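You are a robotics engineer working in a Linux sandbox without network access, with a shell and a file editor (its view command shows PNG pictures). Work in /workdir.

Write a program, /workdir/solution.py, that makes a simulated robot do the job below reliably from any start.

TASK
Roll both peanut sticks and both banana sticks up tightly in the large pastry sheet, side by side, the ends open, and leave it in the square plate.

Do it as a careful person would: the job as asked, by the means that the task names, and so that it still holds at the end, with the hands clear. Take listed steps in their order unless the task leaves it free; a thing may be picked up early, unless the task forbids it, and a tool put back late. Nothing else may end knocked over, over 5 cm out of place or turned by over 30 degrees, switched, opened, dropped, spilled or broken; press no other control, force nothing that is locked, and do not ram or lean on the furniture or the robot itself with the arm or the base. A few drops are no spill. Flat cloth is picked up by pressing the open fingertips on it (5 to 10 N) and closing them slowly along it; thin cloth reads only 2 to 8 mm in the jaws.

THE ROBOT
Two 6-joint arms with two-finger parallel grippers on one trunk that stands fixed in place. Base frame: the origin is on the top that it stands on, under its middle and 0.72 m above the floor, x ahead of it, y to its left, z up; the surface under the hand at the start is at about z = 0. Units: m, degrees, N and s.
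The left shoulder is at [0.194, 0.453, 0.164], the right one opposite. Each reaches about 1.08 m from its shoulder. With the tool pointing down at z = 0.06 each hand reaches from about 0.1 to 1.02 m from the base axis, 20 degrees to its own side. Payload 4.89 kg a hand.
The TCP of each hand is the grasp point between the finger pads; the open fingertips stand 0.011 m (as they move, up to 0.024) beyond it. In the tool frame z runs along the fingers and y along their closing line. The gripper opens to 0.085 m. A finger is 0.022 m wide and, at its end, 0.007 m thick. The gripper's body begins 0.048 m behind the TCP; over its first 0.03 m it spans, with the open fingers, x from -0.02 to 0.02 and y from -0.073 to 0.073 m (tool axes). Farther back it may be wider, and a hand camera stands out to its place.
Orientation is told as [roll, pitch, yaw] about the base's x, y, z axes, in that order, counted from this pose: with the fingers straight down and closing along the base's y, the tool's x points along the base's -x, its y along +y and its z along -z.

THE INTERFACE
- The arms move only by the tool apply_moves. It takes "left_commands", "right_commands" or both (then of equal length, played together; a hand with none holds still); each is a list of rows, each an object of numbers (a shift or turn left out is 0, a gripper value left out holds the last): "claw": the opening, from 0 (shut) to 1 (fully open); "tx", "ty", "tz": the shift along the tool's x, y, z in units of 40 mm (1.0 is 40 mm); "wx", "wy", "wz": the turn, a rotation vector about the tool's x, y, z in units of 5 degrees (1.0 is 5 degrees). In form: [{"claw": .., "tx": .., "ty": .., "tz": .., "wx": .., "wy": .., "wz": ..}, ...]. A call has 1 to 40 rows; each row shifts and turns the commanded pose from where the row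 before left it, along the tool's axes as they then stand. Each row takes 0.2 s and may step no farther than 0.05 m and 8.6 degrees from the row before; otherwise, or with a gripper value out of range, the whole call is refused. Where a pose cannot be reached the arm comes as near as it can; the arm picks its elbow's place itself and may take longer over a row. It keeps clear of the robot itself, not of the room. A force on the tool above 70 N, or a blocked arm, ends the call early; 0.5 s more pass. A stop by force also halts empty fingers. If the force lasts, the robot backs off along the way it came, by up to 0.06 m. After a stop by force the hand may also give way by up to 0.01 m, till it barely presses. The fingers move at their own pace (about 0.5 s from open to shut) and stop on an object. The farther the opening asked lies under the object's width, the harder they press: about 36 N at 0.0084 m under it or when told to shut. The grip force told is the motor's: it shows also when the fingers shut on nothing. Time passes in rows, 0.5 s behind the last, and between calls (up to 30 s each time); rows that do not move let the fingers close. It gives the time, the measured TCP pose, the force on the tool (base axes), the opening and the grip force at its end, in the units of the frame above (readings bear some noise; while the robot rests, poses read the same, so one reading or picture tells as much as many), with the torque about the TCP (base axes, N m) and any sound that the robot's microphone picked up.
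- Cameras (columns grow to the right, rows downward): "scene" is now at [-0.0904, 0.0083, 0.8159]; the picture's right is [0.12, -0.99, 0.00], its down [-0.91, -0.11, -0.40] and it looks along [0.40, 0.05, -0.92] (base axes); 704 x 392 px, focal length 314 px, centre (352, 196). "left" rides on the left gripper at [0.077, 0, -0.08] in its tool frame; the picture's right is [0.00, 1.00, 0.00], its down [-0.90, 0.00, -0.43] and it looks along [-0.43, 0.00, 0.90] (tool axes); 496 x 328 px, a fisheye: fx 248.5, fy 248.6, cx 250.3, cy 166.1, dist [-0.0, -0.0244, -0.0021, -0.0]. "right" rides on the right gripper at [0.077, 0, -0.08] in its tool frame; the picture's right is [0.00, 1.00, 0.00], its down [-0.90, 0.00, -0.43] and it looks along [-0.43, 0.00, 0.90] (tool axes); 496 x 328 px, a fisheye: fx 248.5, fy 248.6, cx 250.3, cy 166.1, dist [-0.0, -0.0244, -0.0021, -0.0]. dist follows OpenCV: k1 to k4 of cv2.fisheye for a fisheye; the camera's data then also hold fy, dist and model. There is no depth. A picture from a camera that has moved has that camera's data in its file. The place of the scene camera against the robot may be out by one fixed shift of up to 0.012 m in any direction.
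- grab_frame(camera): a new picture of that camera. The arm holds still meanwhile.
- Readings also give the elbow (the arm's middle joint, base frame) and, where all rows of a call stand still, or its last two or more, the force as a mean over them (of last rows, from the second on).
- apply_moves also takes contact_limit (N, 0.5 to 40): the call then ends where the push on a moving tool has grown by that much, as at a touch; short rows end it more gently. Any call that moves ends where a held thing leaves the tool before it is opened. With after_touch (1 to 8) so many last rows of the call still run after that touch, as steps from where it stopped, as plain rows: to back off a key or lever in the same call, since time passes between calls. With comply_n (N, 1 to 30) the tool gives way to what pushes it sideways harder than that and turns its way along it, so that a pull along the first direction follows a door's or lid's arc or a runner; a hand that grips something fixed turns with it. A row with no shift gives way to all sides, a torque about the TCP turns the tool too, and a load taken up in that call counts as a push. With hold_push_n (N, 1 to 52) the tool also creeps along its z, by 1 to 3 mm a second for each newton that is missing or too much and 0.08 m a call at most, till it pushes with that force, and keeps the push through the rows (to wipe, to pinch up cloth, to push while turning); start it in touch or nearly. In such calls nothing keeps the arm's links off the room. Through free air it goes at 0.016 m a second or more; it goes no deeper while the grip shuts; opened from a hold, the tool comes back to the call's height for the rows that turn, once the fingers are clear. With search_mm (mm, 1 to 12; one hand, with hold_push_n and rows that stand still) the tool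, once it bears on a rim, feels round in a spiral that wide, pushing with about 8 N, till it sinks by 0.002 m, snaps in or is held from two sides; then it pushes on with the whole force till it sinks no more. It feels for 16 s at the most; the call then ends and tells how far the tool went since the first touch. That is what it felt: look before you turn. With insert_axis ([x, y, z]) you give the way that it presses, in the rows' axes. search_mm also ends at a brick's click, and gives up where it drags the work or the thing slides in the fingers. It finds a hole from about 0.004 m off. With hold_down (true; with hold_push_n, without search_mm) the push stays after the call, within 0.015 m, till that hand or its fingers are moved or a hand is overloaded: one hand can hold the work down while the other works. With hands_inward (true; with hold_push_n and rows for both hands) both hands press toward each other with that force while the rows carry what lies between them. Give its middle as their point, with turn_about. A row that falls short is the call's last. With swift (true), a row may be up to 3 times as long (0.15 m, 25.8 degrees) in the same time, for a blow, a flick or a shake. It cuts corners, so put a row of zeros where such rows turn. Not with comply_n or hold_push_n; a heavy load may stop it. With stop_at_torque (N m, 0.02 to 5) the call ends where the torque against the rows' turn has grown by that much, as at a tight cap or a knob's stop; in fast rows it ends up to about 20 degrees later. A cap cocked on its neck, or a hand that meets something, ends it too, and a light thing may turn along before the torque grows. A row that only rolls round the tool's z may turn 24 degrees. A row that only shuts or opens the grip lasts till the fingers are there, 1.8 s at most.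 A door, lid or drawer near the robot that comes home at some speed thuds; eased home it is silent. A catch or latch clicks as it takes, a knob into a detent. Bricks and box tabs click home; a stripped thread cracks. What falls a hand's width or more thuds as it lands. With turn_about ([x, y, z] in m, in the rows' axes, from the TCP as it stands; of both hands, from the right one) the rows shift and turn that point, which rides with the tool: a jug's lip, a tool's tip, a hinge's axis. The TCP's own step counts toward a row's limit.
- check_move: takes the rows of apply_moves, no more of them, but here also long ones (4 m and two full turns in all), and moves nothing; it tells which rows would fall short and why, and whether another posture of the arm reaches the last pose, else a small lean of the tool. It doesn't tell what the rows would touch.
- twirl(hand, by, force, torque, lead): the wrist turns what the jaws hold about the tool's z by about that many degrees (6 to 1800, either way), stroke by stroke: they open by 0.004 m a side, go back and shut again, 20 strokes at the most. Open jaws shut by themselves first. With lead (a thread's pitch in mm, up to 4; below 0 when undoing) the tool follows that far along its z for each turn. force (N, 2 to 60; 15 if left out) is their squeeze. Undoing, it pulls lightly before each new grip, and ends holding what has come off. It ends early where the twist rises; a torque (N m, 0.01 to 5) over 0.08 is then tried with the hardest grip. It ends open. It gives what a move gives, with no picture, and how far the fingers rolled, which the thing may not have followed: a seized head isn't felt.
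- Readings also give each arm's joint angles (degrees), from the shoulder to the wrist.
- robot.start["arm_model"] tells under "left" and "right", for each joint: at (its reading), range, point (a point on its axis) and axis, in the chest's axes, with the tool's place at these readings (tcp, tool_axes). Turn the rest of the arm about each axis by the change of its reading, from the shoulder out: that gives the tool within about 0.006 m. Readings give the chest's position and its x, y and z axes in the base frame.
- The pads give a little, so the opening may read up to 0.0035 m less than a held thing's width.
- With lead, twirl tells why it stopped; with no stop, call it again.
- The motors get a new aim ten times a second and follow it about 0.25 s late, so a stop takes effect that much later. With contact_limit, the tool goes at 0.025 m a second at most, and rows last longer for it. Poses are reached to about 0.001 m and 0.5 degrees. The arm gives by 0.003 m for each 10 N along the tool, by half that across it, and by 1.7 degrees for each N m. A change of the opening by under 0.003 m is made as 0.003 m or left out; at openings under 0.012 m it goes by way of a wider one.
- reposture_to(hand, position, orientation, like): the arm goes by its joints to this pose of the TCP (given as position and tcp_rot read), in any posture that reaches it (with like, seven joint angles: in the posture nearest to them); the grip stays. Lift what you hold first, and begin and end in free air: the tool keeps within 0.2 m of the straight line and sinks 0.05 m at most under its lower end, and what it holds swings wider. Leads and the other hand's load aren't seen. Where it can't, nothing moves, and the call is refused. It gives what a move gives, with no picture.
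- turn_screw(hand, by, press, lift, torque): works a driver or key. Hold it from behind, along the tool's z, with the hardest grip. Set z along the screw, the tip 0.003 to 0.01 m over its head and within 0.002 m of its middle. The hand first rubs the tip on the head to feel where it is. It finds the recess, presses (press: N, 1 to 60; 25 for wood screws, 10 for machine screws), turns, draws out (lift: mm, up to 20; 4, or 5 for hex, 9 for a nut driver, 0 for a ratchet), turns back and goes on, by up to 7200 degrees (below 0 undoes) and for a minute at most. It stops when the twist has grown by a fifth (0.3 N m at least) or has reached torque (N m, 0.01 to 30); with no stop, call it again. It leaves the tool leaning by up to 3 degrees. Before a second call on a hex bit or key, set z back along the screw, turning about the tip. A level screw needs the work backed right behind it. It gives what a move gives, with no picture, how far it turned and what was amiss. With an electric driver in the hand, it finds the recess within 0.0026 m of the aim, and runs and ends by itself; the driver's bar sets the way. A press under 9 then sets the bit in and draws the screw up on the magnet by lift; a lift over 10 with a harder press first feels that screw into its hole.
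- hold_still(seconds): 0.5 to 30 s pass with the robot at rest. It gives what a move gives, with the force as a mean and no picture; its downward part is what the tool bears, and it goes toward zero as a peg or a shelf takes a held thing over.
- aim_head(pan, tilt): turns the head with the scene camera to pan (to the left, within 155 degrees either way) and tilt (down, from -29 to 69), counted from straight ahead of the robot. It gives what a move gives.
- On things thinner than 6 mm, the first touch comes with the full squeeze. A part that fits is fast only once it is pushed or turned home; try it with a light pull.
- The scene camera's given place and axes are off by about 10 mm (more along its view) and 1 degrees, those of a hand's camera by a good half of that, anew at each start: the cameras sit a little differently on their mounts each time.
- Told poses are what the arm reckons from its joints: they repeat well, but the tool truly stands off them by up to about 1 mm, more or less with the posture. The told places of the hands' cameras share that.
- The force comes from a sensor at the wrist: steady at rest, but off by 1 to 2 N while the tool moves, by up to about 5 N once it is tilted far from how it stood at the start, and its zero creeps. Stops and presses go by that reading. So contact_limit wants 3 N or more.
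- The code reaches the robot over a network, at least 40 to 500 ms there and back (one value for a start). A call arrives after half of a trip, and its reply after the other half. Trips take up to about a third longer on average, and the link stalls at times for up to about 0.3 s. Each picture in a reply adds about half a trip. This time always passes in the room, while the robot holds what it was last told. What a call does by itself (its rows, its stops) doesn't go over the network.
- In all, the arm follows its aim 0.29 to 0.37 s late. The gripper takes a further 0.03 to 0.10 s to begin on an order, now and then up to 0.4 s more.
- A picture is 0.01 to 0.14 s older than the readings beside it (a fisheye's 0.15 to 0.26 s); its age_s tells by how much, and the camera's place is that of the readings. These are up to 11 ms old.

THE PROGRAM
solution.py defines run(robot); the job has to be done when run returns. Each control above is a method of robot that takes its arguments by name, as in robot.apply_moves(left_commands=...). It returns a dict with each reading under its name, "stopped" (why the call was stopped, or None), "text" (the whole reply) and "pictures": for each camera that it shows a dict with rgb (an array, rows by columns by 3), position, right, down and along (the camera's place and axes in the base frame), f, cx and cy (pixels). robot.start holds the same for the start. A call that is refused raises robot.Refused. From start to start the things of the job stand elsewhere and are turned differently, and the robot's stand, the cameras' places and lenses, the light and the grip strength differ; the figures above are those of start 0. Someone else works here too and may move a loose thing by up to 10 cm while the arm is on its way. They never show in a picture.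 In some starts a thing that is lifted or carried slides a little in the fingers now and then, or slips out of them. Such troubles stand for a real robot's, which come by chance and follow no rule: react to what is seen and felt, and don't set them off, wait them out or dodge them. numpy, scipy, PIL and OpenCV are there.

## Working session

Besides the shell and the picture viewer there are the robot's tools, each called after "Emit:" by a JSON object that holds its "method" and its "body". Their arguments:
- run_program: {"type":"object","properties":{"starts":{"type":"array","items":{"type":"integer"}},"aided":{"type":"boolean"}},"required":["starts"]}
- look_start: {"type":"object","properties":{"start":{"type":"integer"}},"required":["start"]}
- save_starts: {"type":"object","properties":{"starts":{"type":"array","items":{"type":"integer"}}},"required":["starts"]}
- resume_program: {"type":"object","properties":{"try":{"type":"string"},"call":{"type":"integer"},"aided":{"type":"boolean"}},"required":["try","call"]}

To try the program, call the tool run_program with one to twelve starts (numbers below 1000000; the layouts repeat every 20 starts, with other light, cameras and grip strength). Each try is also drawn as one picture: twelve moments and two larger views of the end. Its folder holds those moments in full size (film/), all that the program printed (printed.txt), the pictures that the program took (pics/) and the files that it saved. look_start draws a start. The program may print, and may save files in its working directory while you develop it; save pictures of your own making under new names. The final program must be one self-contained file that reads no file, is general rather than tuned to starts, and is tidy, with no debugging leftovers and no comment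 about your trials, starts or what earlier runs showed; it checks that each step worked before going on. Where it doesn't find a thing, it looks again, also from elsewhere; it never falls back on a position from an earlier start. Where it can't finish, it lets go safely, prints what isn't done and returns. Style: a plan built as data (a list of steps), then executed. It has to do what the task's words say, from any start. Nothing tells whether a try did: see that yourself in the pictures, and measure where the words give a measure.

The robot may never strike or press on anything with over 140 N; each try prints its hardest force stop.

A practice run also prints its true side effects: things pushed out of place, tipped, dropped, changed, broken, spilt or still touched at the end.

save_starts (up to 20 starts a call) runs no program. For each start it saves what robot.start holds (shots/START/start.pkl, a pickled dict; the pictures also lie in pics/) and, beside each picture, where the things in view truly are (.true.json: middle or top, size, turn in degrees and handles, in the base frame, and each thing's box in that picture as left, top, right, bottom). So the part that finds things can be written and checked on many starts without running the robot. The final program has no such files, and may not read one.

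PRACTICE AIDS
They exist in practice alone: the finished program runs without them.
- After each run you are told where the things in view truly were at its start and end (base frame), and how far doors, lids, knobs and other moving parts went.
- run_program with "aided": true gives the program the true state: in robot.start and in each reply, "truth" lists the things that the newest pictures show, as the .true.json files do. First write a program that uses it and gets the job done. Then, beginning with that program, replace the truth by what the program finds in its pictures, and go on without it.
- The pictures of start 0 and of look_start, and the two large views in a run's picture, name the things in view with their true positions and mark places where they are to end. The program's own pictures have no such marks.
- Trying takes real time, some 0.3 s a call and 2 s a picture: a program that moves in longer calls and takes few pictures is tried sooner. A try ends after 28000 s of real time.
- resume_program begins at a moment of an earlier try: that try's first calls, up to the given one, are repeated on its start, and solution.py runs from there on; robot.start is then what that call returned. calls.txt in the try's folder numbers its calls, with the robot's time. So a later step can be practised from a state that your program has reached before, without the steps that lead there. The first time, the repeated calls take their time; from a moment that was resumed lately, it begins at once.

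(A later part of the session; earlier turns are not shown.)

Emit:
{"method": "run_program", "body": {"starts": [1104,1108,1113,1115,1116,1117,1118,1119,1100,1102,1109,1101]}}

```text
start 1104: the program ran to its end; ended at 259 s after 166 calls; force stops 0; side effects: none; picture: runs/085_start1104/film.png
truly, at the start (base frame, m): plate top [0.43, -0.151, 0.004], turned 90.0 degrees; large pastry sheet middle [0.199, 0.058, 0.008], its own corners [[0.101, 0.122, 0.008], [0.099, -0.003, 0.008], [0.297, -0.006, 0.008], [0.299, 0.119, 0.008]], 100% lying open; peanut stick middle [0.187, 0.328, 0.012], turned 0.0 degrees; peanut stick middle [0.186, 0.287, 0.012], turned 0.0 degrees; banana stick middle [0.186, 0.246, 0.012], turned 0.0 degrees; banana stick middle [0.186, 0.205, 0.012], turned 0.0 degrees; wide bowl middle [0.412, 0.073, 0.041], turned 90.0 degrees; pastry wrapper middle [0.433, 0.06, 0.011], its own corners [[0.46, 0.041, 0.022], [0.446, 0.085, 0.009], [0.405, 0.077, 0.008], [0.416, 0.039, 0.01]], 100% lying open; pastry wrapper middle [0.448, 0.088, 0.01], its own corners [[0.467, 0.068, 0.02], [0.458, 0.111, 0.027], [0.431, 0.107, 0.004], [0.431, 0.062, 0.004]], 93% lying open; pastry wrapper middle [0.43, 0.066, 0.009], its own corners [[0.464, 0.048, 0.023], [0.443, 0.091, 0.008], [0.398, 0.084, 0.006], [0.412, 0.042, 0.008]], 100% lying open; pastry wrapper middle [0.434, 0.073, 0.008], its own corners [[0.467, 0.057, 0.022], [0.449, 0.096, 0.011], [0.402, 0.088, 0.006], [0.414, 0.049, 0.008]], 100% lying open; pastry wrapper middle [0.419, 0.066, 0.01], its own corners [[0.455, 0.062, 0.014], [0.427, 0.097, 0.006], [0.385, 0.071, 0.006], [0.407, 0.034, 0.01]], 100% lying open; pastry wrapper middle [0.425, 0.049, 0.008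], its own corners [[0.449, 0.033, 0.019], [0.451, 0.071, 0.006], [0.395, 0.065, 0.005], [0.404, 0.028, 0.01]], 100% lying open; pastry wrapper middle [0.412, 0.064, 0.01], its own corners [[0.441, 0.054, 0.012], [0.425, 0.09, 0.008], [0.386, 0.077, 0.006], [0.403, 0.034, 0.01]], 100% lying open; pastry wrapper middle [0.416, 0.053, 0.009], its own corners [[0.444, 0.036, 0.015], [0.437, 0.075, 0.008], [0.389, 0.069, 0.005], [0.393, 0.031, 0.01]], 100% lying open; pastry wrapper middle [0.431, 0.077, 0.007], its own corners [[0.466, 0.066, 0.02], [0.445, 0.106, 0.012], [0.395, 0.085, 0.005], [0.413, 0.05, 0.008]], 100% lying open
truly, at the end (base frame, m): plate top [0.429, -0.151, 0.004], turned 90.0 degrees; large pastry sheet middle [0.426, -0.154, 0.024], its own corners [[0.454, -0.211, 0.034], [0.37, -0.125, 0.035], [0.402, -0.093, 0.024], [0.487, -0.182, 0.025]], 25% lying open; square plate middle [0.43, -0.151, 0.018], turned 90.0 degrees; peanut roll middle [0.464, -0.115, 0.009], turned 123.0 degrees; peanut roll middle [0.471, -0.104, 0.009], turned 123.0 degrees; peanut roll middle [0.48, -0.097, 0.009], turned 123.0 degrees; peanut roll middle [0.488, -0.091, 0.011], turned 126.0 degrees; pastry wrapper middle [0.425, 0.049, 0.008], its own corners [[0.449, 0.033, 0.019], [0.451, 0.071, 0.006], [0.395, 0.065, 0.005], [0.404, 0.028, 0.01]], 100% lying open; pastry wrapper middle [0.416, 0.053, 0.009], its own corners [[0.444, 0.036, 0.015], [0.437, 0.075, 0.008], [0.389, 0.069, 0.005], [0.393, 0.031, 0.01]], 100% lying open; pastry wrapper middle [0.433, 0.06, 0.011], its own corners [[0.46, 0.041, 0.022], [0.446, 0.085, 0.009], [0.405, 0.077, 0.008], [0.416, 0.039, 0.01]], 100% lying open; wide bowl middle [0.412, 0.073, 0.041], turned 90.0 degrees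; pastry wrapper middle [0.412, 0.064, 0.01], its own corners [[0.441, 0.054, 0.012], [0.425, 0.09, 0.008], [0.386, 0.077, 0.006], [0.403, 0.034, 0.01]], 100% lying open; pastry wrapper middle [0.43, 0.066, 0.009], its own corners [[0.464, 0.048, 0.023], [0.443, 0.091, 0.008], [0.398, 0.084, 0.006], [0.412, 0.042, 0.008]], 100% lying open; pastry wrapper middle [0.419, 0.066, 0.01], its own corners [[0.455, 0.062, 0.014], [0.427, 0.097, 0.006], [0.385, 0.071, 0.006], [0.407, 0.034, 0.01]], 100% lying open; pastry wrapper middle [0.412, 0.068, 0.009], its own corners [[0.437, 0.051, 0.011], [0.434, 0.094, 0.006], [0.389, 0.082, 0.006], [0.387, 0.043, 0.006]], 100% lying open; pastry wrapper middle [0.434, 0.073, 0.008], its own corners [[0.467, 0.057, 0.022], [0.449, 0.096, 0.011], [0.402, 0.088, 0.006], [0.414, 0.049, 0.008]], 100% lying open
The roll lies in the plate.

start 1108: the program ran to its end; ended at 224 s after 156 calls; force stops 0; side effects: none; picture: runs/085_start1108/film.png
truly, at the start (base frame, m): plate top [0.48, -0.151, 0.004], turned 90.0 degrees; large pastry sheet middle [0.246, 0.063, 0.008], its own corners [[0.151, 0.132, 0.008], [0.143, 0.007, 0.008], [0.341, -0.005, 0.008], [0.348, 0.12, 0.008]], 100% lying open; peanut stick middle [0.243, 0.344, 0.012], turned 0.0 degrees; peanut stick middle [0.243, 0.303, 0.012], turned 0.0 degrees; banana stick middle [0.243, 0.262, 0.012], turned 0.0 degrees; banana stick middle [0.243, 0.221, 0.012], turned 0.0 degrees; wide bowl middle [0.462, 0.073, 0.041], turned 90.0 degrees; pastry wrapper middle [0.462, 0.064, 0.01], its own corners [[0.491, 0.054, 0.012], [0.475, 0.09, 0.008], [0.436, 0.077, 0.006], [0.453, 0.034, 0.01]], 100% lying open; pastry wrapper middle [0.483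, 0.06, 0.011], its own corners [[0.51, 0.041, 0.022], [0.496, 0.085, 0.009], [0.455, 0.077, 0.008], [0.466, 0.039, 0.01]], 100% lying open; pastry wrapper middle [0.469, 0.066, 0.01], its own corners [[0.505, 0.062, 0.014], [0.477, 0.097, 0.006], [0.435, 0.071, 0.006], [0.457, 0.034, 0.01]], 100% lying open; pastry wrapper middle [0.466, 0.053, 0.009], its own corners [[0.494, 0.036, 0.015], [0.487, 0.075, 0.008], [0.439, 0.069, 0.005], [0.443, 0.031, 0.01]], 100% lying open; pastry wrapper middle [0.48, 0.066, 0.009], its own corners [[0.514, 0.048, 0.023], [0.493, 0.091, 0.008], [0.448, 0.084, 0.006], [0.462, 0.042, 0.008]], 100% lying open; pastry wrapper middle [0.462, 0.068, 0.009], its own corners [[0.487, 0.051, 0.011], [0.484, 0.094, 0.006], [0.439, 0.082, 0.006], [0.437, 0.043, 0.006]], 100% lying open; pastry wrapper middle [0.475, 0.049, 0.008], its own corners [[0.499, 0.033, 0.019], [0.501, 0.071, 0.006], [0.445, 0.065, 0.005], [0.454, 0.028, 0.01]], 100% lying open; pastry wrapper middle [0.484, 0.073, 0.008], its own corners [[0.517, 0.057, 0.022], [0.499, 0.096, 0.011], [0.452, 0.088, 0.006], [0.464, 0.049, 0.008]], 100% lying open; pastry wrapper middle [0.498, 0.088, 0.01], its own corners [[0.517, 0.068, 0.02], [0.508, 0.111, 0.027], [0.481, 0.107, 0.004], [0.481, 0.062, 0.004]], 93% lying open
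truly, at the end (base frame, m): plate top [0.479, -0.151, 0.004], turned 90.0 degrees; large pastry sheet middle [0.476, -0.149, 0.023], its own corners [[0.508, -0.204, 0.037], [0.424, -0.115, 0.037], [0.45, -0.089, 0.02], [0.534, -0.18, 0.021]], 26% lying open; square plate middle [0.48, -0.151, 0.018], turned 90.0 degrees; peanut roll middle [0.514, -0.115, 0.009], turned 123.0 degrees; peanut roll middle [0.521, -0.104, 0.009], turned 123.0 degrees; peanut roll middle [0.53, -0.097, 0.009], turned 123.0 degrees; peanut roll middle [0.538, -0.091, 0.011], turned 126.0 degrees; pastry wrapper middle [0.483, 0.06, 0.011], its own corners [[0.51, 0.041, 0.022], [0.496, 0.085, 0.009], [0.455, 0.077, 0.008], [0.466, 0.039, 0.01]], 100% lying open; wide bowl middle [0.462, 0.073, 0.041], turned 90.0 degrees; pastry wrapper middle [0.458, 0.061, 0.006], its own corners [[0.461, 0.033, 0.009], [0.485, 0.065, 0.006], [0.456, 0.089, 0.004], [0.43, 0.057, 0.004]], 100% lying open; pastry wrapper middle [0.462, 0.064, 0.01], its own corners [[0.491, 0.054, 0.012], [0.475, 0.09, 0.008], [0.436, 0.077, 0.006], [0.453, 0.034, 0.01]], 100% lying open; pastry wrapper middle [0.48, 0.066, 0.009], its own corners [[0.514, 0.048, 0.023], [0.493, 0.091, 0.008], [0.448, 0.084, 0.006], [0.462, 0.042, 0.008]], 100% lying open; pastry wrapper middle [0.469, 0.066, 0.01], its own corners [[0.505, 0.062, 0.014], [0.477, 0.097, 0.006], [0.435, 0.071, 0.006], [0.457, 0.034, 0.01]], 100% lying open; pastry wrapper middle [0.462, 0.068, 0.009], its own corners [[0.487, 0.051, 0.011], [0.484, 0.094, 0.006], [0.439, 0.082, 0.006], [0.437, 0.043, 0.006]], 100% lying open; pastry wrapper middle [0.484, 0.073, 0.008], its own corners [[0.517, 0.057, 0.022], [0.499, 0.096, 0.011], [0.452, 0.088, 0.006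], [0.464, 0.049, 0.008]], 100% lying open; pastry wrapper middle [0.481, 0.077, 0.007], its own corners [[0.516, 0.066, 0.02], [0.495, 0.106, 0.012], [0.445, 0.085, 0.005], [0.463, 0.05, 0.008]], 100% lying open
The roll lies in the plate.

start 1113: the program ran to its end; ended at 227 s after 160 calls; force stops 0; side effects: none; picture: runs/085_start1113/film.png
truly, at the start (base frame, m): plate top [0.43, -0.251, 0.004], turned 90.0 degrees; large pastry sheet middle [0.221, -0.03, 0.008], its own corners [[0.122, 0.032, 0.008], [0.122, -0.092, 0.008], [0.32, -0.092, 0.008], [0.32, 0.032, 0.008]], 100% lying open; peanut stick middle [0.193, 0.244, 0.012], turned 0.0 degrees; peanut stick middle [0.193, 0.203, 0.012], turned 0.0 degrees; banana stick middle [0.193, 0.162, 0.012], turned 0.0 degrees; banana stick middle [0.193, 0.121, 0.012], turned 0.0 degrees; wide bowl middle [0.412, -0.027, 0.041], turned 90.0 degrees; pastry wrapper middle [0.448, -0.012, 0.01], its own corners [[0.467, -0.032, 0.02], [0.458, 0.011, 0.027], [0.431, 0.007, 0.004], [0.431, -0.038, 0.004]], 93% lying open; pastry wrapper middle [0.433, -0.04, 0.011], its own corners [[0.46, -0.059, 0.022], [0.446, -0.015, 0.009], [0.405, -0.023, 0.008], [0.416, -0.061, 0.01]], 100% lying open; pastry wrapper middle [0.434, -0.027, 0.008], its own corners [[0.467, -0.043, 0.022], [0.449, -0.004, 0.011], [0.402, -0.012, 0.006], [0.414, -0.051, 0.008]], 100% lying open; pastry wrapper middle [0.43, -0.034, 0.009], its own corners [[0.464, -0.052, 0.023], [0.443, -0.009, 0.008], [0.398, -0.016, 0.006], [0.412, -0.058, 0.008]], 100% lying open; pastry wrapper middle [0.419, -0.034, 0.01], its own corners [[0.455, -0.038, 0.014], [0.427, -0.003, 0.006], [0.385, -0.029, 0.006], [0.407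, -0.066, 0.01]], 100% lying open; pastry wrapper middle [0.431, -0.023, 0.007], its own corners [[0.466, -0.034, 0.02], [0.445, 0.006, 0.012], [0.395, -0.015, 0.005], [0.413, -0.05, 0.008]], 100% lying open; pastry wrapper middle [0.412, -0.036, 0.01], its own corners [[0.441, -0.046, 0.012], [0.425, -0.01, 0.008], [0.386, -0.023, 0.006], [0.403, -0.066, 0.01]], 100% lying open; pastry wrapper middle [0.412, -0.032, 0.009], its own corners [[0.437, -0.049, 0.011], [0.434, -0.006, 0.006], [0.389, -0.018, 0.006], [0.387, -0.057, 0.006]], 100% lying open; pastry wrapper middle [0.416, -0.047, 0.009], its own corners [[0.444, -0.064, 0.015], [0.437, -0.025, 0.008], [0.389, -0.031, 0.005], [0.393, -0.069, 0.01]], 100% lying open
truly, at the end (base frame, m): plate top [0.429, -0.251, 0.004], turned 90.0 degrees; large pastry sheet middle [0.427, -0.249, 0.023], its own corners [[0.458, -0.303, 0.036], [0.376, -0.214, 0.037], [0.398, -0.19, 0.018], [0.483, -0.281, 0.018]], 25% lying open; square plate middle [0.43, -0.251, 0.018], turned 90.0 degrees; peanut roll middle [0.464, -0.215, 0.009], turned 123.0 degrees; peanut roll middle [0.471, -0.204, 0.009], turned 123.0 degrees; peanut roll middle [0.48, -0.197, 0.009], turned 123.0 degrees; peanut roll middle [0.488, -0.191, 0.011], turned 126.0 degrees; pastry wrapper middle [0.425, -0.051, 0.008], its own corners [[0.449, -0.067, 0.019], [0.451, -0.029, 0.006], [0.395, -0.035, 0.005], [0.404, -0.072, 0.01]], 100% lying open; pastry wrapper middle [0.416, -0.047, 0.009], its own corners [[0.444, -0.064, 0.015], [0.437, -0.025, 0.008], [0.389, -0.031, 0.005], [0.393, -0.069, 0.01]], 100% lying open; pastry wrapper middle [0.433, -0.04, 0.011], its own corners [[0.46, -0.059, 0.022], [0.446, -0.015, 0.009], [0.405, -0.023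, 0.008], [0.416, -0.061, 0.01]], 100% lying open; wide bowl middle [0.412, -0.027, 0.041], turned 90.0 degrees; pastry wrapper middle [0.412, -0.036, 0.01], its own corners [[0.441, -0.046, 0.012], [0.425, -0.01, 0.008], [0.386, -0.023, 0.006], [0.403, -0.066, 0.01]], 100% lying open; pastry wrapper middle [0.43, -0.034, 0.009], its own corners [[0.464, -0.052, 0.023], [0.443, -0.009, 0.008], [0.398, -0.016, 0.006], [0.412, -0.058, 0.008]], 100% lying open; pastry wrapper middle [0.419, -0.034, 0.01], its own corners [[0.455, -0.038, 0.014], [0.427, -0.003, 0.006], [0.385, -0.029, 0.006], [0.407, -0.066, 0.01]], 100% lying open; pastry wrapper middle [0.412, -0.032, 0.009], its own corners [[0.437, -0.049, 0.011], [0.434, -0.006, 0.006], [0.389, -0.018, 0.006], [0.387, -0.057, 0.006]], 100% lying open; pastry wrapper middle [0.434, -0.027, 0.008], its own corners [[0.467, -0.043, 0.022], [0.449, -0.004, 0.011], [0.402, -0.012, 0.006], [0.414, -0.051, 0.008]], 100% lying open
The roll lies in the plate.

start 1115: the program ran to its end; ended at 237 s after 152 calls; force stops 0; side effects: none; picture: runs/085_start1115/film.png
truly, at the start (base frame, m): plate top [0.48, -0.201, 0.004], turned 90.0 degrees; large pastry sheet middle [0.235, -0.013, 0.008], its own corners [[0.158, 0.075, 0.008], [0.122, -0.045, 0.008], [0.312, -0.102, 0.008], [0.348, 0.018, 0.008]], 100% lying open; peanut stick middle [0.243, 0.294, 0.012], turned 0.0 degrees; peanut stick middle [0.243, 0.253, 0.012], turned 0.0 degrees; banana stick middle [0.243, 0.212, 0.012], turned 0.0 degrees; banana stick middle [0.243, 0.171, 0.012], turned 0.0 degrees; wide bowl middle [0.462, 0.023, 0.041], turned 90.0 degrees; pastry wrapper middle [0.462, 0.014, 0.01], its own corners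 [[0.491, 0.004, 0.012], [0.475, 0.04, 0.008], [0.436, 0.027, 0.006], [0.453, -0.016, 0.01]], 100% lying open; pastry wrapper middle [0.498, 0.038, 0.01], its own corners [[0.517, 0.018, 0.02], [0.508, 0.061, 0.027], [0.481, 0.057, 0.004], [0.481, 0.012, 0.004]], 93% lying open; pastry wrapper middle [0.469, 0.016, 0.01], its own corners [[0.505, 0.012, 0.014], [0.477, 0.047, 0.006], [0.435, 0.021, 0.006], [0.457, -0.016, 0.01]], 100% lying open; pastry wrapper middle [0.483, 0.01, 0.011], its own corners [[0.51, -0.009, 0.022], [0.496, 0.035, 0.009], [0.455, 0.027, 0.008], [0.466, -0.011, 0.01]], 100% lying open; pastry wrapper middle [0.462, 0.018, 0.009], its own corners [[0.487, 0.001, 0.011], [0.484, 0.044, 0.006], [0.439, 0.032, 0.006], [0.437, -0.007, 0.006]], 100% lying open; pastry wrapper middle [0.48, 0.016, 0.009], its own corners [[0.514, -0.002, 0.023], [0.493, 0.041, 0.008], [0.448, 0.034, 0.006], [0.462, -0.008, 0.008]], 100% lying open; pastry wrapper middle [0.484, 0.023, 0.008], its own corners [[0.517, 0.007, 0.022], [0.499, 0.046, 0.011], [0.452, 0.038, 0.006], [0.464, -0.001, 0.008]], 100% lying open; pastry wrapper middle [0.481, 0.027, 0.007], its own corners [[0.516, 0.016, 0.02], [0.495, 0.056, 0.012], [0.445, 0.035, 0.005], [0.463, 0.0, 0.008]], 100% lying open; pastry wrapper middle [0.466, 0.003, 0.009], its own corners [[0.494, -0.014, 0.015], [0.487, 0.025, 0.008], [0.439, 0.019, 0.005], [0.443, -0.019, 0.01]], 100% lying open
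truly, at the end (base frame, m): plate top [0.479, -0.201, 0.004], turned 90.0 degrees; large pastry sheet middle [0.476, -0.2, 0.023], its own corners [[0.51, -0.254, 0.037], [0.423, -0.169, 0.036], [0.448, -0.141, 0.016], [0.533, -0.231, 0.017]], 25% lying open; square plate middle [0.479, -0.201, 0.018], turned 90.0 degrees; peanut roll middle [0.514, -0.165, 0.009], turned 123.0 degrees; peanut roll middle [0.521, -0.154, 0.009], turned 123.0 degrees; peanut roll middle [0.53, -0.147, 0.009], turned 123.0 degrees; peanut roll middle [0.538, -0.141, 0.011], turned 126.0 degrees; pastry wrapper middle [0.466, 0.003, 0.009], its own corners [[0.494, -0.014, 0.015], [0.487, 0.025, 0.008], [0.439, 0.019, 0.005], [0.443, -0.019, 0.01]], 100% lying open; pastry wrapper middle [0.483, 0.01, 0.011], its own corners [[0.51, -0.009, 0.022], [0.496, 0.035, 0.009], [0.455, 0.027, 0.008], [0.466, -0.011, 0.01]], 100% lying open; wide bowl middle [0.462, 0.023, 0.041], turned 90.0 degrees; pastry wrapper middle [0.458, 0.011, 0.006], its own corners [[0.461, -0.017, 0.009], [0.485, 0.015, 0.006], [0.456, 0.039, 0.004], [0.43, 0.007, 0.004]], 100% lying open; pastry wrapper middle [0.462, 0.014, 0.01], its own corners [[0.491, 0.004, 0.012], [0.475, 0.04, 0.008], [0.436, 0.027, 0.006], [0.453, -0.016, 0.01]], 100% lying open; pastry wrapper middle [0.48, 0.016, 0.009], its own corners [[0.514, -0.002, 0.023], [0.493, 0.041, 0.008], [0.448, 0.034, 0.006], [0.462, -0.008, 0.008]], 100% lying open; pastry wrapper middle [0.469, 0.016, 0.01], its own corners [[0.505, 0.012, 0.014], [0.477, 0.047, 0.006], [0.435, 0.021, 0.006], [0.457, -0.016, 0.01]], 100% lying open; pastry wrapper middle [0.462, 0.018, 0.009], its own corners [[0.487, 0.001, 0.011], [0.484, 0.044, 0.006], [0.439, 0.032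, 0.006], [0.437, -0.007, 0.006]], 100% lying open; pastry wrapper middle [0.484, 0.023, 0.008], its own corners [[0.517, 0.007, 0.022], [0.499, 0.046, 0.011], [0.452, 0.038, 0.006], [0.464, -0.001, 0.008]], 100% lying open
The roll lies in the plate.

start 1116: the program ran to its end; ended at 305 s after 194 calls; force stops 0; side effects: bananastick broken; picture: runs/085_start1116/film.png
truly, at the start (base frame, m): plate top [0.48, -0.201, 0.004], turned 90.0 degrees; large pastry sheet middle [0.256, 0.012, 0.008], its own corners [[0.163, 0.084, 0.008], [0.151, -0.041, 0.008], [0.348, -0.06, 0.008], [0.36, 0.064, 0.008]], 100% lying open; peanut stick middle [0.243, 0.294, 0.012], turned 0.0 degrees; peanut stick middle [0.243, 0.253, 0.012], turned 0.0 degrees; banana stick middle [0.243, 0.212, 0.012], turned 0.0 degrees; banana stick middle [0.243, 0.171, 0.012], turned 0.0 degrees; wide bowl middle [0.462, 0.023, 0.041], turned 90.0 degrees; pastry wrapper middle [0.483, 0.01, 0.011], its own corners [[0.51, -0.009, 0.022], [0.496, 0.035, 0.009], [0.455, 0.027, 0.008], [0.466, -0.011, 0.01]], 100% lying open; pastry wrapper middle [0.462, 0.014, 0.01], its own corners [[0.491, 0.004, 0.012], [0.475, 0.04, 0.008], [0.436, 0.027, 0.006], [0.453, -0.016, 0.01]], 100% lying open; pastry wrapper middle [0.469, 0.016, 0.01], its own corners [[0.505, 0.012, 0.014], [0.477, 0.047, 0.006], [0.435, 0.021, 0.006], [0.457, -0.016, 0.01]], 100% lying open; pastry wrapper middle [0.466, 0.003, 0.009], its own corners [[0.494, -0.014, 0.015], [0.487, 0.025, 0.008], [0.439, 0.019, 0.005], [0.443, -0.019, 0.01]], 100% lying open; pastry wrapper middle [0.48, 0.016, 0.009], its own corners [[0.514, -0.002, 0.023], [0.493, 0.041, 0.008], [0.448, 0.034, 0.006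], [0.462, -0.008, 0.008]], 100% lying open; pastry wrapper middle [0.462, 0.018, 0.009], its own corners [[0.487, 0.001, 0.011], [0.484, 0.044, 0.006], [0.439, 0.032, 0.006], [0.437, -0.007, 0.006]], 100% lying open; pastry wrapper middle [0.475, -0.001, 0.008], its own corners [[0.499, -0.017, 0.019], [0.501, 0.021, 0.006], [0.445, 0.015, 0.005], [0.454, -0.022, 0.01]], 100% lying open; pastry wrapper middle [0.484, 0.023, 0.008], its own corners [[0.517, 0.007, 0.022], [0.499, 0.046, 0.011], [0.452, 0.038, 0.006], [0.464, -0.001, 0.008]], 100% lying open; pastry wrapper middle [0.498, 0.038, 0.01], its own corners [[0.517, 0.018, 0.02], [0.508, 0.061, 0.027], [0.481, 0.057, 0.004], [0.481, 0.012, 0.004]], 93% lying open
truly, at the end (base frame, m): plate top [0.479, -0.201, 0.004], turned 90.0 degrees; large pastry sheet middle [0.469, -0.212, 0.012], its own corners [[0.518, -0.224, 0.02], [0.445, -0.177, 0.02], [0.391, -0.212, 0.038], [0.506, -0.23, 0.018]], 37% lying open; peanut stick middle [0.457, -0.195, 0.013], turned -33.0 degrees; peanut stick middle [0.45, -0.21, 0.013], turned -32.0 degrees; banana stick middle [0.424, -0.2, 0.03], turned 16.0 degrees; banana stick middle [0.467, -0.183, 0.014], turned -33.0 degrees; square plate middle [0.479, -0.201, 0.018], turned 90.0 degrees; peanut roll middle [0.513, -0.165, 0.009], turned 123.0 degrees; peanut roll middle [0.521, -0.154, 0.009], turned 123.0 degrees; peanut roll middle [0.53, -0.147, 0.009], turned 123.0 degrees; peanut roll middle [0.538, -0.141, 0.011], turned 128.0 degrees; pastry wrapper middle [0.483, 0.01, 0.011], its own corners [[0.51, -0.009, 0.022], [0.496, 0.035, 0.009], [0.455, 0.027, 0.008], [0.466, -0.011, 0.01]], 100% lying open; wide bowl middle [0.462, 0.023, 0.041], turned 90.0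 degrees; pastry wrapper middle [0.458, 0.011, 0.006], its own corners [[0.461, -0.017, 0.009], [0.485, 0.015, 0.006], [0.456, 0.039, 0.004], [0.43, 0.007, 0.004]], 100% lying open; pastry wrapper middle [0.462, 0.014, 0.01], its own corners [[0.491, 0.004, 0.012], [0.475, 0.04, 0.008], [0.436, 0.027, 0.006], [0.453, -0.016, 0.01]], 100% lying open; pastry wrapper middle [0.48, 0.016, 0.009], its own corners [[0.514, -0.002, 0.023], [0.493, 0.041, 0.008], [0.448, 0.034, 0.006], [0.462, -0.008, 0.008]], 100% lying open
Could not leave the roll tightly closed: the roll has come open.
Could not leave the roll tightly closed: the flap still stands off.
Could not leave the roll tightly closed: the flap still stands off.
Not done: leave the roll tightly closed.

start 1117: the program ran to its end; ended at 217 s after 154 calls; force stops 0; side effects: none; picture: runs/085_start1117/film.png
truly, at the start (base frame, m): plate top [0.48, -0.201, 0.004], turned 90.0 degrees; large pastry sheet middle [0.249, 0.003, 0.008], its own corners [[0.152, 0.07, 0.008], [0.147, -0.055, 0.008], [0.345, -0.063, 0.008], [0.35, 0.062, 0.008]], 100% lying open; peanut stick middle [0.243, 0.294, 0.012], turned 0.0 degrees; peanut stick middle [0.243, 0.253, 0.012], turned 0.0 degrees; banana stick middle [0.243, 0.212, 0.012], turned 0.0 degrees; banana stick middle [0.243, 0.171, 0.012], turned 0.0 degrees; wide bowl middle [0.462, 0.023, 0.041], turned 90.0 degrees; pastry wrapper middle [0.498, 0.038, 0.01], its own corners [[0.517, 0.018, 0.02], [0.508, 0.061, 0.027], [0.481, 0.057, 0.004], [0.481, 0.012, 0.004]], 93% lying open; pastry wrapper middle [0.462, 0.014, 0.01], its own corners [[0.491, 0.004, 0.012], [0.475, 0.04, 0.008], [0.436, 0.027, 0.006], [0.453, -0.016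, 0.01]], 100% lying open; pastry wrapper middle [0.469, 0.016, 0.01], its own corners [[0.505, 0.012, 0.014], [0.477, 0.047, 0.006], [0.435, 0.021, 0.006], [0.457, -0.016, 0.01]], 100% lying open; pastry wrapper middle [0.483, 0.01, 0.011], its own corners [[0.51, -0.009, 0.022], [0.496, 0.035, 0.009], [0.455, 0.027, 0.008], [0.466, -0.011, 0.01]], 100% lying open; pastry wrapper middle [0.462, 0.018, 0.009], its own corners [[0.487, 0.001, 0.011], [0.484, 0.044, 0.006], [0.439, 0.032, 0.006], [0.437, -0.007, 0.006]], 100% lying open; pastry wrapper middle [0.48, 0.016, 0.009], its own corners [[0.514, -0.002, 0.023], [0.493, 0.041, 0.008], [0.448, 0.034, 0.006], [0.462, -0.008, 0.008]], 100% lying open; pastry wrapper middle [0.484, 0.023, 0.008], its own corners [[0.517, 0.007, 0.022], [0.499, 0.046, 0.011], [0.452, 0.038, 0.006], [0.464, -0.001, 0.008]], 100% lying open; pastry wrapper middle [0.481, 0.027, 0.007], its own corners [[0.516, 0.016, 0.02], [0.495, 0.056, 0.012], [0.445, 0.035, 0.005], [0.463, 0.0, 0.008]], 100% lying open; pastry wrapper middle [0.466, 0.003, 0.009], its own corners [[0.494, -0.014, 0.015], [0.487, 0.025, 0.008], [0.439, 0.019, 0.005], [0.443, -0.019, 0.01]], 100% lying open
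truly, at the end (base frame, m): plate top [0.479, -0.201, 0.004], turned 90.0 degrees; large pastry sheet middle [0.475, -0.201, 0.023], its own corners [[0.514, -0.249, 0.04], [0.439, -0.155, 0.04], [0.446, -0.143, 0.019], [0.53, -0.232, 0.019]], 25% lying open; square plate middle [0.48, -0.201, 0.018], turned 90.0 degrees; peanut roll middle [0.514, -0.165, 0.009], turned 123.0 degrees; peanut roll middle [0.521, -0.154, 0.009], turned 123.0 degrees; peanut roll middle [0.53, -0.147, 0.009], turned 123.0 degrees; peanut roll middle [0.538, -0.141, 0.011], turned 126.0 degrees; pastry wrapper middle [0.483, 0.01, 0.011], its own corners [[0.51, -0.009, 0.022], [0.496, 0.035, 0.009], [0.455, 0.027, 0.008], [0.466, -0.011, 0.01]], 100% lying open; wide bowl middle [0.462, 0.023, 0.041], turned 90.0 degrees; pastry wrapper middle [0.458, 0.011, 0.006], its own corners [[0.461, -0.017, 0.009], [0.485, 0.015, 0.006], [0.456, 0.039, 0.004], [0.43, 0.007, 0.004]], 100% lying open; pastry wrapper middle [0.462, 0.014, 0.01], its own corners [[0.491, 0.004, 0.012], [0.475, 0.04, 0.008], [0.436, 0.027, 0.006], [0.453, -0.016, 0.01]], 100% lying open; pastry wrapper middle [0.48, 0.016, 0.009], its own corners [[0.514, -0.002, 0.023], [0.493, 0.041, 0.008], [0.448, 0.034, 0.006], [0.462, -0.008, 0.008]], 100% lying open; pastry wrapper middle [0.469, 0.016, 0.01], its own corners [[0.505, 0.012, 0.014], [0.477, 0.047, 0.006], [0.435, 0.021, 0.006], [0.457, -0.016, 0.01]], 100% lying open; pastry wrapper middle [0.462, 0.018, 0.009], its own corners [[0.487, 0.001, 0.011], [0.484, 0.044, 0.006], [0.439, 0.032, 0.006], [0.437, -0.007, 0.006]], 100% lying open; pastry wrapper middle [0.484, 0.023, 0.008], its own corners [[0.517, 0.007, 0.022], [0.499, 0.046, 0.011], [0.452, 0.038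, 0.006], [0.464, -0.001, 0.008]], 100% lying open; pastry wrapper middle [0.481, 0.027, 0.007], its own corners [[0.516, 0.016, 0.02], [0.495, 0.056, 0.012], [0.445, 0.035, 0.005], [0.463, 0.0, 0.008]], 100% lying open
The roll lies in the plate.

start 1118: the program ran to its end; ended at 259 s after 154 calls; force stops 0; side effects: none; picture: runs/085_start1118/film.png
truly, at the start (base frame, m): plate top [0.488, -0.205, 0.004], turned 89.0 degrees; large pastry sheet middle [0.235, -0.007, 0.008], its own corners [[0.143, 0.065, 0.008], [0.13, -0.059, 0.008], [0.327, -0.079, 0.008], [0.34, 0.045, 0.008]], 100% lying open; peanut stick middle [0.243, 0.294, 0.012], turned 0.0 degrees; peanut stick middle [0.243, 0.253, 0.012], turned 0.0 degrees; banana stick middle [0.243, 0.212, 0.012], turned 0.0 degrees; banana stick middle [0.243, 0.171, 0.012], turned 0.0 degrees; wide bowl middle [0.462, 0.023, 0.041], turned 90.0 degrees; pastry wrapper middle [0.462, 0.014, 0.01], its own corners [[0.491, 0.004, 0.012], [0.475, 0.04, 0.008], [0.436, 0.027, 0.006], [0.453, -0.016, 0.01]], 100% lying open; pastry wrapper middle [0.483, 0.01, 0.011], its own corners [[0.51, -0.009, 0.022], [0.496, 0.035, 0.009], [0.455, 0.027, 0.008], [0.466, -0.011, 0.01]], 100% lying open; pastry wrapper middle [0.469, 0.016, 0.01], its own corners [[0.505, 0.012, 0.014], [0.477, 0.047, 0.006], [0.435, 0.021, 0.006], [0.457, -0.016, 0.01]], 100% lying open; pastry wrapper middle [0.498, 0.038, 0.01], its own corners [[0.517, 0.018, 0.02], [0.508, 0.061, 0.027], [0.481, 0.057, 0.004], [0.481, 0.012, 0.004]], 93% lying open; pastry wrapper middle [0.48, 0.016, 0.009], its own corners [[0.514, -0.002, 0.023], [0.493, 0.041, 0.008], [0.448, 0.034, 0.006], [0.462, -0.008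, 0.008]], 100% lying open; pastry wrapper middle [0.462, 0.018, 0.009], its own corners [[0.487, 0.001, 0.011], [0.484, 0.044, 0.006], [0.439, 0.032, 0.006], [0.437, -0.007, 0.006]], 100% lying open; pastry wrapper middle [0.484, 0.023, 0.008], its own corners [[0.517, 0.007, 0.022], [0.499, 0.046, 0.011], [0.452, 0.038, 0.006], [0.464, -0.001, 0.008]], 100% lying open; pastry wrapper middle [0.466, 0.003, 0.009], its own corners [[0.494, -0.014, 0.015], [0.487, 0.025, 0.008], [0.439, 0.019, 0.005], [0.443, -0.019, 0.01]], 100% lying open; pastry wrapper middle [0.481, 0.027, 0.007], its own corners [[0.516, 0.016, 0.02], [0.495, 0.056, 0.012], [0.445, 0.035, 0.005], [0.463, 0.0, 0.008]], 100% lying open
truly, at the end (base frame, m): plate top [0.488, -0.205, 0.004], turned 89.0 degrees; large pastry sheet middle [0.484, -0.204, 0.024], its own corners [[0.512, -0.262, 0.035], [0.43, -0.172, 0.036], [0.462, -0.141, 0.022], [0.542, -0.235, 0.02]], 25% lying open; square plate middle [0.488, -0.205, 0.018], turned 89.0 degrees; peanut roll middle [0.523, -0.169, 0.009], turned 122.0 degrees; peanut roll middle [0.53, -0.159, 0.009], turned 122.0 degrees; peanut roll middle [0.54, -0.152, 0.009], turned 122.0 degrees; peanut roll middle [0.548, -0.146, 0.011], turned 126.0 degrees; pastry wrapper middle [0.475, -0.001, 0.008], its own corners [[0.499, -0.017, 0.019], [0.501, 0.021, 0.006], [0.445, 0.015, 0.005], [0.454, -0.022, 0.01]], 100% lying open; pastry wrapper middle [0.466, 0.003, 0.009], its own corners [[0.494, -0.014, 0.015], [0.487, 0.025, 0.008], [0.439, 0.019, 0.005], [0.443, -0.019, 0.01]], 100% lying open; pastry wrapper middle [0.483, 0.01, 0.011], its own corners [[0.51, -0.009, 0.022], [0.496, 0.035, 0.009], [0.455, 0.027, 0.008], [0.466, -0.011, 0.01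]], 100% lying open; wide bowl middle [0.462, 0.023, 0.041], turned 90.0 degrees; pastry wrapper middle [0.458, 0.011, 0.006], its own corners [[0.461, -0.017, 0.009], [0.485, 0.015, 0.006], [0.456, 0.039, 0.004], [0.43, 0.007, 0.004]], 100% lying open; pastry wrapper middle [0.462, 0.014, 0.01], its own corners [[0.491, 0.004, 0.012], [0.475, 0.04, 0.008], [0.436, 0.027, 0.006], [0.453, -0.016, 0.01]], 100% lying open; pastry wrapper middle [0.48, 0.016, 0.009], its own corners [[0.514, -0.002, 0.023], [0.493, 0.041, 0.008], [0.448, 0.034, 0.006], [0.462, -0.008, 0.008]], 100% lying open; pastry wrapper middle [0.469, 0.016, 0.01], its own corners [[0.505, 0.012, 0.014], [0.477, 0.047, 0.006], [0.435, 0.021, 0.006], [0.457, -0.016, 0.01]], 100% lying open; pastry wrapper middle [0.462, 0.018, 0.009], its own corners [[0.487, 0.001, 0.011], [0.484, 0.044, 0.006], [0.439, 0.032, 0.006], [0.437, -0.007, 0.006]], 100% lying open
The roll lies in the plate.

start 1119: the program ran to its end; ended at 266 s after 154 calls; force stops 0; side effects: none; picture: runs/085_start1119/film.png
truly, at the start (base frame, m): plate top [0.48, -0.201, 0.004], turned 90.0 degrees; large pastry sheet middle [0.251, -0.006, 0.008], its own corners [[0.149, 0.051, 0.008], [0.156, -0.074, 0.008], [0.353, -0.064, 0.008], [0.347, 0.061, 0.008]], 100% lying open; peanut stick middle [0.243, 0.294, 0.012], turned 0.0 degrees; peanut stick middle [0.243, 0.253, 0.012], turned 0.0 degrees; banana stick middle [0.243, 0.212, 0.012], turned 0.0 degrees; banana stick middle [0.243, 0.171, 0.012], turned 0.0 degrees; wide bowl middle [0.462, 0.023, 0.041], turned 90.0 degrees; pastry wrapper middle [0.462, 0.014, 0.01], its own corners [[0.491, 0.004, 0.012], [0.475, 0.04, 0.008],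 [0.436, 0.027, 0.006], [0.453, -0.016, 0.01]], 100% lying open; pastry wrapper middle [0.469, 0.016, 0.01], its own corners [[0.505, 0.012, 0.014], [0.477, 0.047, 0.006], [0.435, 0.021, 0.006], [0.457, -0.016, 0.01]], 100% lying open; peanut middle [0.43, 0.148, 0.023], turned 103.0 degrees; pastry wrapper middle [0.466, 0.003, 0.009], its own corners [[0.494, -0.014, 0.015], [0.487, 0.025, 0.008], [0.439, 0.019, 0.005], [0.443, -0.019, 0.01]], 100% lying open; pastry wrapper middle [0.483, 0.01, 0.011], its own corners [[0.51, -0.009, 0.022], [0.496, 0.035, 0.009], [0.455, 0.027, 0.008], [0.466, -0.011, 0.01]], 100% lying open; pastry wrapper middle [0.48, 0.016, 0.009], its own corners [[0.514, -0.002, 0.023], [0.493, 0.041, 0.008], [0.448, 0.034, 0.006], [0.462, -0.008, 0.008]], 100% lying open; pastry wrapper middle [0.464, -0.006, 0.006], its own corners [[0.485, -0.015, 0.007], [0.466, 0.022, 0.004], [0.442, 0.002, 0.004], [0.461, -0.031, 0.019]], 100% lying open; peanut middle [0.463, 0.134, 0.02], turned 14.0 degrees; pastry wrapper middle [0.475, -0.001, 0.008], its own corners [[0.499, -0.017, 0.019], [0.501, 0.021, 0.006], [0.445, 0.015, 0.005], [0.454, -0.022, 0.01]], 100% lying open
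truly, at the end (base frame, m): plate top [0.479, -0.201, 0.004], turned 90.0 degrees; large pastry sheet middle [0.475, -0.202, 0.024], its own corners [[0.506, -0.257, 0.037], [0.422, -0.169, 0.037], [0.449, -0.143, 0.014], [0.534, -0.232, 0.019]], 25% lying open; square plate middle [0.48, -0.201, 0.018], turned 90.0 degrees; peanut roll middle [0.514, -0.165, 0.009], turned 123.0 degrees; peanut roll middle [0.521, -0.154, 0.009], turned 123.0 degrees; peanut roll middle [0.53, -0.147, 0.009], turned 123.0 degrees; peanut roll middle [0.538, -0.141, 0.011], turned 126.0 degrees; pastry wrapper middle [0.466, 0.003, 0.009], its own corners [[0.494, -0.014, 0.015], [0.487, 0.025, 0.008], [0.439, 0.019, 0.005], [0.443, -0.019, 0.01]], 100% lying open; pastry wrapper middle [0.483, 0.01, 0.011], its own corners [[0.51, -0.009, 0.022], [0.496, 0.035, 0.009], [0.455, 0.027, 0.008], [0.466, -0.011, 0.01]], 100% lying open; wide bowl middle [0.462, 0.023, 0.041], turned 90.0 degrees; pastry wrapper middle [0.462, 0.014, 0.01], its own corners [[0.491, 0.004, 0.012], [0.475, 0.04, 0.008], [0.436, 0.027, 0.006], [0.453, -0.016, 0.01]], 100% lying open; pastry wrapper middle [0.48, 0.016, 0.009], its own corners [[0.514, -0.002, 0.023], [0.493, 0.041, 0.008], [0.448, 0.034, 0.006], [0.462, -0.008, 0.008]], 100% lying open; pastry wrapper middle [0.469, 0.016, 0.01], its own corners [[0.505, 0.012, 0.014], [0.477, 0.047, 0.006], [0.435, 0.021, 0.006], [0.457, -0.016, 0.01]], 100% lying open; pastry wrapper middle [0.462, 0.018, 0.009], its own corners [[0.487, 0.001, 0.011], [0.484, 0.044, 0.006], [0.439, 0.032, 0.006], [0.437, -0.007, 0.006]], 100% lying open; pastry wrapper middle [0.484, 0.023, 0.008], its own corners [[0.517, 0.007, 0.022], [0.499, 0.046, 0.011], [0.452,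 0.038, 0.006], [0.464, -0.001, 0.008]], 100% lying open; pastry wrapper middle [0.481, 0.027, 0.007], its own corners [[0.516, 0.016, 0.02], [0.495, 0.056, 0.012], [0.445, 0.035, 0.005], [0.463, 0.0, 0.008]], 100% lying open
The roll lies in the plate.

start 1100: the program ran to its end; ended at 246 s after 167 calls; force stops 0; side effects: none; picture: runs/085_start1100/film.png
truly, at the start (base frame, m): plate top [0.43, -0.151, 0.004], turned 90.0 degrees; large pastry sheet middle [0.181, 0.062, 0.008], its own corners [[0.075, 0.112, 0.008], [0.091, -0.012, 0.008], [0.287, 0.012, 0.008], [0.272, 0.136, 0.008]], 100% lying open; peanut stick middle [0.193, 0.344, 0.012], turned 0.0 degrees; peanut stick middle [0.193, 0.303, 0.012], turned 0.0 degrees; banana stick middle [0.193, 0.262, 0.012], turned 0.0 degrees; banana stick middle [0.193, 0.221, 0.012], turned 0.0 degrees; wide bowl middle [0.412, 0.073, 0.041], turned 90.0 degrees; pastry wrapper middle [0.433, 0.06, 0.011], its own corners [[0.46, 0.041, 0.022], [0.446, 0.085, 0.009], [0.405, 0.077, 0.008], [0.416, 0.039, 0.01]], 100% lying open; pastry wrapper middle [0.448, 0.088, 0.01], its own corners [[0.467, 0.068, 0.02], [0.458, 0.111, 0.027], [0.431, 0.107, 0.004], [0.431, 0.062, 0.004]], 93% lying open; pastry wrapper middle [0.43, 0.066, 0.009], its own corners [[0.464, 0.048, 0.023], [0.443, 0.091, 0.008], [0.398, 0.084, 0.006], [0.412, 0.042, 0.008]], 100% lying open; pastry wrapper middle [0.434, 0.073, 0.008], its own corners [[0.467, 0.057, 0.022], [0.449, 0.096, 0.011], [0.402, 0.088, 0.006], [0.414, 0.049, 0.008]], 100% lying open; pastry wrapper middle [0.419, 0.066, 0.01], its own corners [[0.455, 0.062, 0.014], [0.427, 0.097, 0.006], [0.385, 0.071, 0.006], [0.407, 0.034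, 0.01]], 100% lying open; pastry wrapper middle [0.425, 0.049, 0.008], its own corners [[0.449, 0.033, 0.019], [0.451, 0.071, 0.006], [0.395, 0.065, 0.005], [0.404, 0.028, 0.01]], 100% lying open; pastry wrapper middle [0.412, 0.064, 0.01], its own corners [[0.441, 0.054, 0.012], [0.425, 0.09, 0.008], [0.386, 0.077, 0.006], [0.403, 0.034, 0.01]], 100% lying open; pastry wrapper middle [0.431, 0.077, 0.007], its own corners [[0.466, 0.066, 0.02], [0.445, 0.106, 0.012], [0.395, 0.085, 0.005], [0.413, 0.05, 0.008]], 100% lying open; pastry wrapper middle [0.416, 0.053, 0.009], its own corners [[0.444, 0.036, 0.015], [0.437, 0.075, 0.008], [0.389, 0.069, 0.005], [0.393, 0.031, 0.01]], 100% lying open
truly, at the end (base frame, m): plate top [0.429, -0.151, 0.004], turned 90.0 degrees; large pastry sheet middle [0.423, -0.154, 0.026], its own corners [[0.448, -0.213, 0.026], [0.367, -0.123, 0.027], [0.398, -0.094, 0.024], [0.484, -0.183, 0.028]], 25% lying open; square plate middle [0.43, -0.151, 0.018], turned 90.0 degrees; peanut roll middle [0.464, -0.115, 0.009], turned 123.0 degrees; peanut roll middle [0.471, -0.104, 0.009], turned 123.0 degrees; peanut roll middle [0.48, -0.097, 0.009], turned 123.0 degrees; peanut roll middle [0.488, -0.091, 0.011], turned 126.0 degrees; pastry wrapper middle [0.416, 0.053, 0.009], its own corners [[0.444, 0.036, 0.015], [0.437, 0.075, 0.008], [0.389, 0.069, 0.005], [0.393, 0.031, 0.01]], 100% lying open; pastry wrapper middle [0.433, 0.06, 0.011], its own corners [[0.46, 0.041, 0.022], [0.446, 0.085, 0.009], [0.405, 0.077, 0.008], [0.416, 0.039, 0.01]], 100% lying open; wide bowl middle [0.412, 0.073, 0.041], turned 90.0 degrees; pastry wrapper middle [0.412, 0.064, 0.01], its own corners [[0.441, 0.054, 0.012], [0.425, 0.09, 0.008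], [0.386, 0.077, 0.006], [0.403, 0.034, 0.01]], 100% lying open; pastry wrapper middle [0.43, 0.066, 0.009], its own corners [[0.464, 0.048, 0.023], [0.443, 0.091, 0.008], [0.398, 0.084, 0.006], [0.412, 0.042, 0.008]], 100% lying open; pastry wrapper middle [0.419, 0.066, 0.01], its own corners [[0.455, 0.062, 0.014], [0.427, 0.097, 0.006], [0.385, 0.071, 0.006], [0.407, 0.034, 0.01]], 100% lying open; pastry wrapper middle [0.412, 0.068, 0.009], its own corners [[0.437, 0.051, 0.011], [0.434, 0.094, 0.006], [0.389, 0.082, 0.006], [0.387, 0.043, 0.006]], 100% lying open; pastry wrapper middle [0.434, 0.073, 0.008], its own corners [[0.467, 0.057, 0.022], [0.449, 0.096, 0.011], [0.402, 0.088, 0.006], [0.414, 0.049, 0.008]], 100% lying open; pastry wrapper middle [0.431, 0.077, 0.007], its own corners [[0.466, 0.066, 0.02], [0.445, 0.106, 0.012], [0.395, 0.085, 0.005], [0.413, 0.05, 0.008]], 100% lying open
The roll lies in the plate.

start 1102: the program ran to its end; ended at 265 s after 154 calls; force stops 0; side effects: none; picture: runs/085_start1102/film.png
truly, at the start (base frame, m): plate top [0.48, -0.201, 0.004], turned 90.0 degrees; large pastry sheet middle [0.248, 0.0, 0.008], its own corners [[0.149, 0.063, 0.008], [0.149, -0.062, 0.008], [0.347, -0.062, 0.008], [0.347, 0.063, 0.008]], 100% lying open; peanut stick middle [0.244, 0.286, 0.012], turned 3.0 degrees; peanut stick middle [0.246, 0.245, 0.012], turned 3.0 degrees; banana stick middle [0.248, 0.204, 0.012], turned 3.0 degrees; banana stick middle [0.251, 0.163, 0.012], turned 3.0 degrees; wide bowl middle [0.462, 0.023, 0.041], turned 90.0 degrees; pastry wrapper middle [0.483, 0.01, 0.011], its own corners [[0.51, -0.009, 0.022], [0.496, 0.035, 0.009], [0.455, 0.027, 0.008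], [0.466, -0.011, 0.01]], 100% lying open; pastry wrapper middle [0.462, 0.014, 0.01], its own corners [[0.491, 0.004, 0.012], [0.475, 0.04, 0.008], [0.436, 0.027, 0.006], [0.453, -0.016, 0.01]], 100% lying open; pastry wrapper middle [0.469, 0.016, 0.01], its own corners [[0.505, 0.012, 0.014], [0.477, 0.047, 0.006], [0.435, 0.021, 0.006], [0.457, -0.016, 0.01]], 100% lying open; pastry wrapper middle [0.466, 0.003, 0.009], its own corners [[0.494, -0.014, 0.015], [0.487, 0.025, 0.008], [0.439, 0.019, 0.005], [0.443, -0.019, 0.01]], 100% lying open; pastry wrapper middle [0.48, 0.016, 0.009], its own corners [[0.514, -0.002, 0.023], [0.493, 0.041, 0.008], [0.448, 0.034, 0.006], [0.462, -0.008, 0.008]], 100% lying open; pastry wrapper middle [0.462, 0.018, 0.009], its own corners [[0.487, 0.001, 0.011], [0.484, 0.044, 0.006], [0.439, 0.032, 0.006], [0.437, -0.007, 0.006]], 100% lying open; pastry wrapper middle [0.475, -0.001, 0.008], its own corners [[0.499, -0.017, 0.019], [0.501, 0.021, 0.006], [0.445, 0.015, 0.005], [0.454, -0.022, 0.01]], 100% lying open; pastry wrapper middle [0.484, 0.023, 0.008], its own corners [[0.517, 0.007, 0.022], [0.499, 0.046, 0.011], [0.452, 0.038, 0.006], [0.464, -0.001, 0.008]], 100% lying open; pastry wrapper middle [0.498, 0.038, 0.01], its own corners [[0.517, 0.018, 0.02], [0.508, 0.061, 0.027], [0.481, 0.057, 0.004], [0.481, 0.012, 0.004]], 93% lying open
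truly, at the end (base frame, m): plate top [0.48, -0.201, 0.004], turned 90.0 degrees; large pastry sheet middle [0.473, -0.203, 0.026], its own corners [[0.501, -0.262, 0.028], [0.417, -0.176, 0.025], [0.449, -0.141, 0.026], [0.534, -0.231, 0.026]], 25% lying open; square plate middle [0.48, -0.201, 0.018], turned 90.0 degrees; peanut roll middle [0.514, -0.165, 0.009], turned 123.0 degrees; peanut roll middle [0.521, -0.154, 0.009], turned 123.0 degrees; peanut roll middle [0.53, -0.147, 0.009], turned 123.0 degrees; peanut roll middle [0.538, -0.141, 0.011], turned 126.0 degrees; pastry wrapper middle [0.483, 0.01, 0.011], its own corners [[0.51, -0.009, 0.022], [0.496, 0.035, 0.009], [0.455, 0.027, 0.008], [0.466, -0.011, 0.01]], 100% lying open; wide bowl middle [0.462, 0.023, 0.041], turned 90.0 degrees; pastry wrapper middle [0.458, 0.011, 0.006], its own corners [[0.461, -0.017, 0.009], [0.485, 0.015, 0.006], [0.456, 0.039, 0.004], [0.43, 0.007, 0.004]], 100% lying open; pastry wrapper middle [0.462, 0.014, 0.01], its own corners [[0.491, 0.004, 0.012], [0.475, 0.04, 0.008], [0.436, 0.027, 0.006], [0.453, -0.016, 0.01]], 100% lying open; pastry wrapper middle [0.48, 0.016, 0.009], its own corners [[0.514, -0.002, 0.023], [0.493, 0.041, 0.008], [0.448, 0.034, 0.006], [0.462, -0.008, 0.008]], 100% lying open; pastry wrapper middle [0.469, 0.016, 0.01], its own corners [[0.505, 0.012, 0.014], [0.477, 0.047, 0.006], [0.435, 0.021, 0.006], [0.457, -0.016, 0.01]], 100% lying open; pastry wrapper middle [0.462, 0.018, 0.009], its own corners [[0.487, 0.001, 0.011], [0.484, 0.044, 0.006], [0.439, 0.032, 0.006], [0.437, -0.007, 0.006]], 100% lying open; pastry wrapper middle [0.484, 0.023, 0.008], its own corners [[0.517, 0.007, 0.022], [0.499, 0.046, 0.011], [0.452, 0.038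, 0.006], [0.464, -0.001, 0.008]], 100% lying open; pastry wrapper middle [0.481, 0.027, 0.007], its own corners [[0.516, 0.016, 0.02], [0.495, 0.056, 0.012], [0.445, 0.035, 0.005], [0.463, 0.0, 0.008]], 100% lying open
The roll lies in the plate.

start 1109: the program ran to its end; ended at 228 s after 155 calls; force stops 0; side effects: none; picture: runs/085_start1109/film.png
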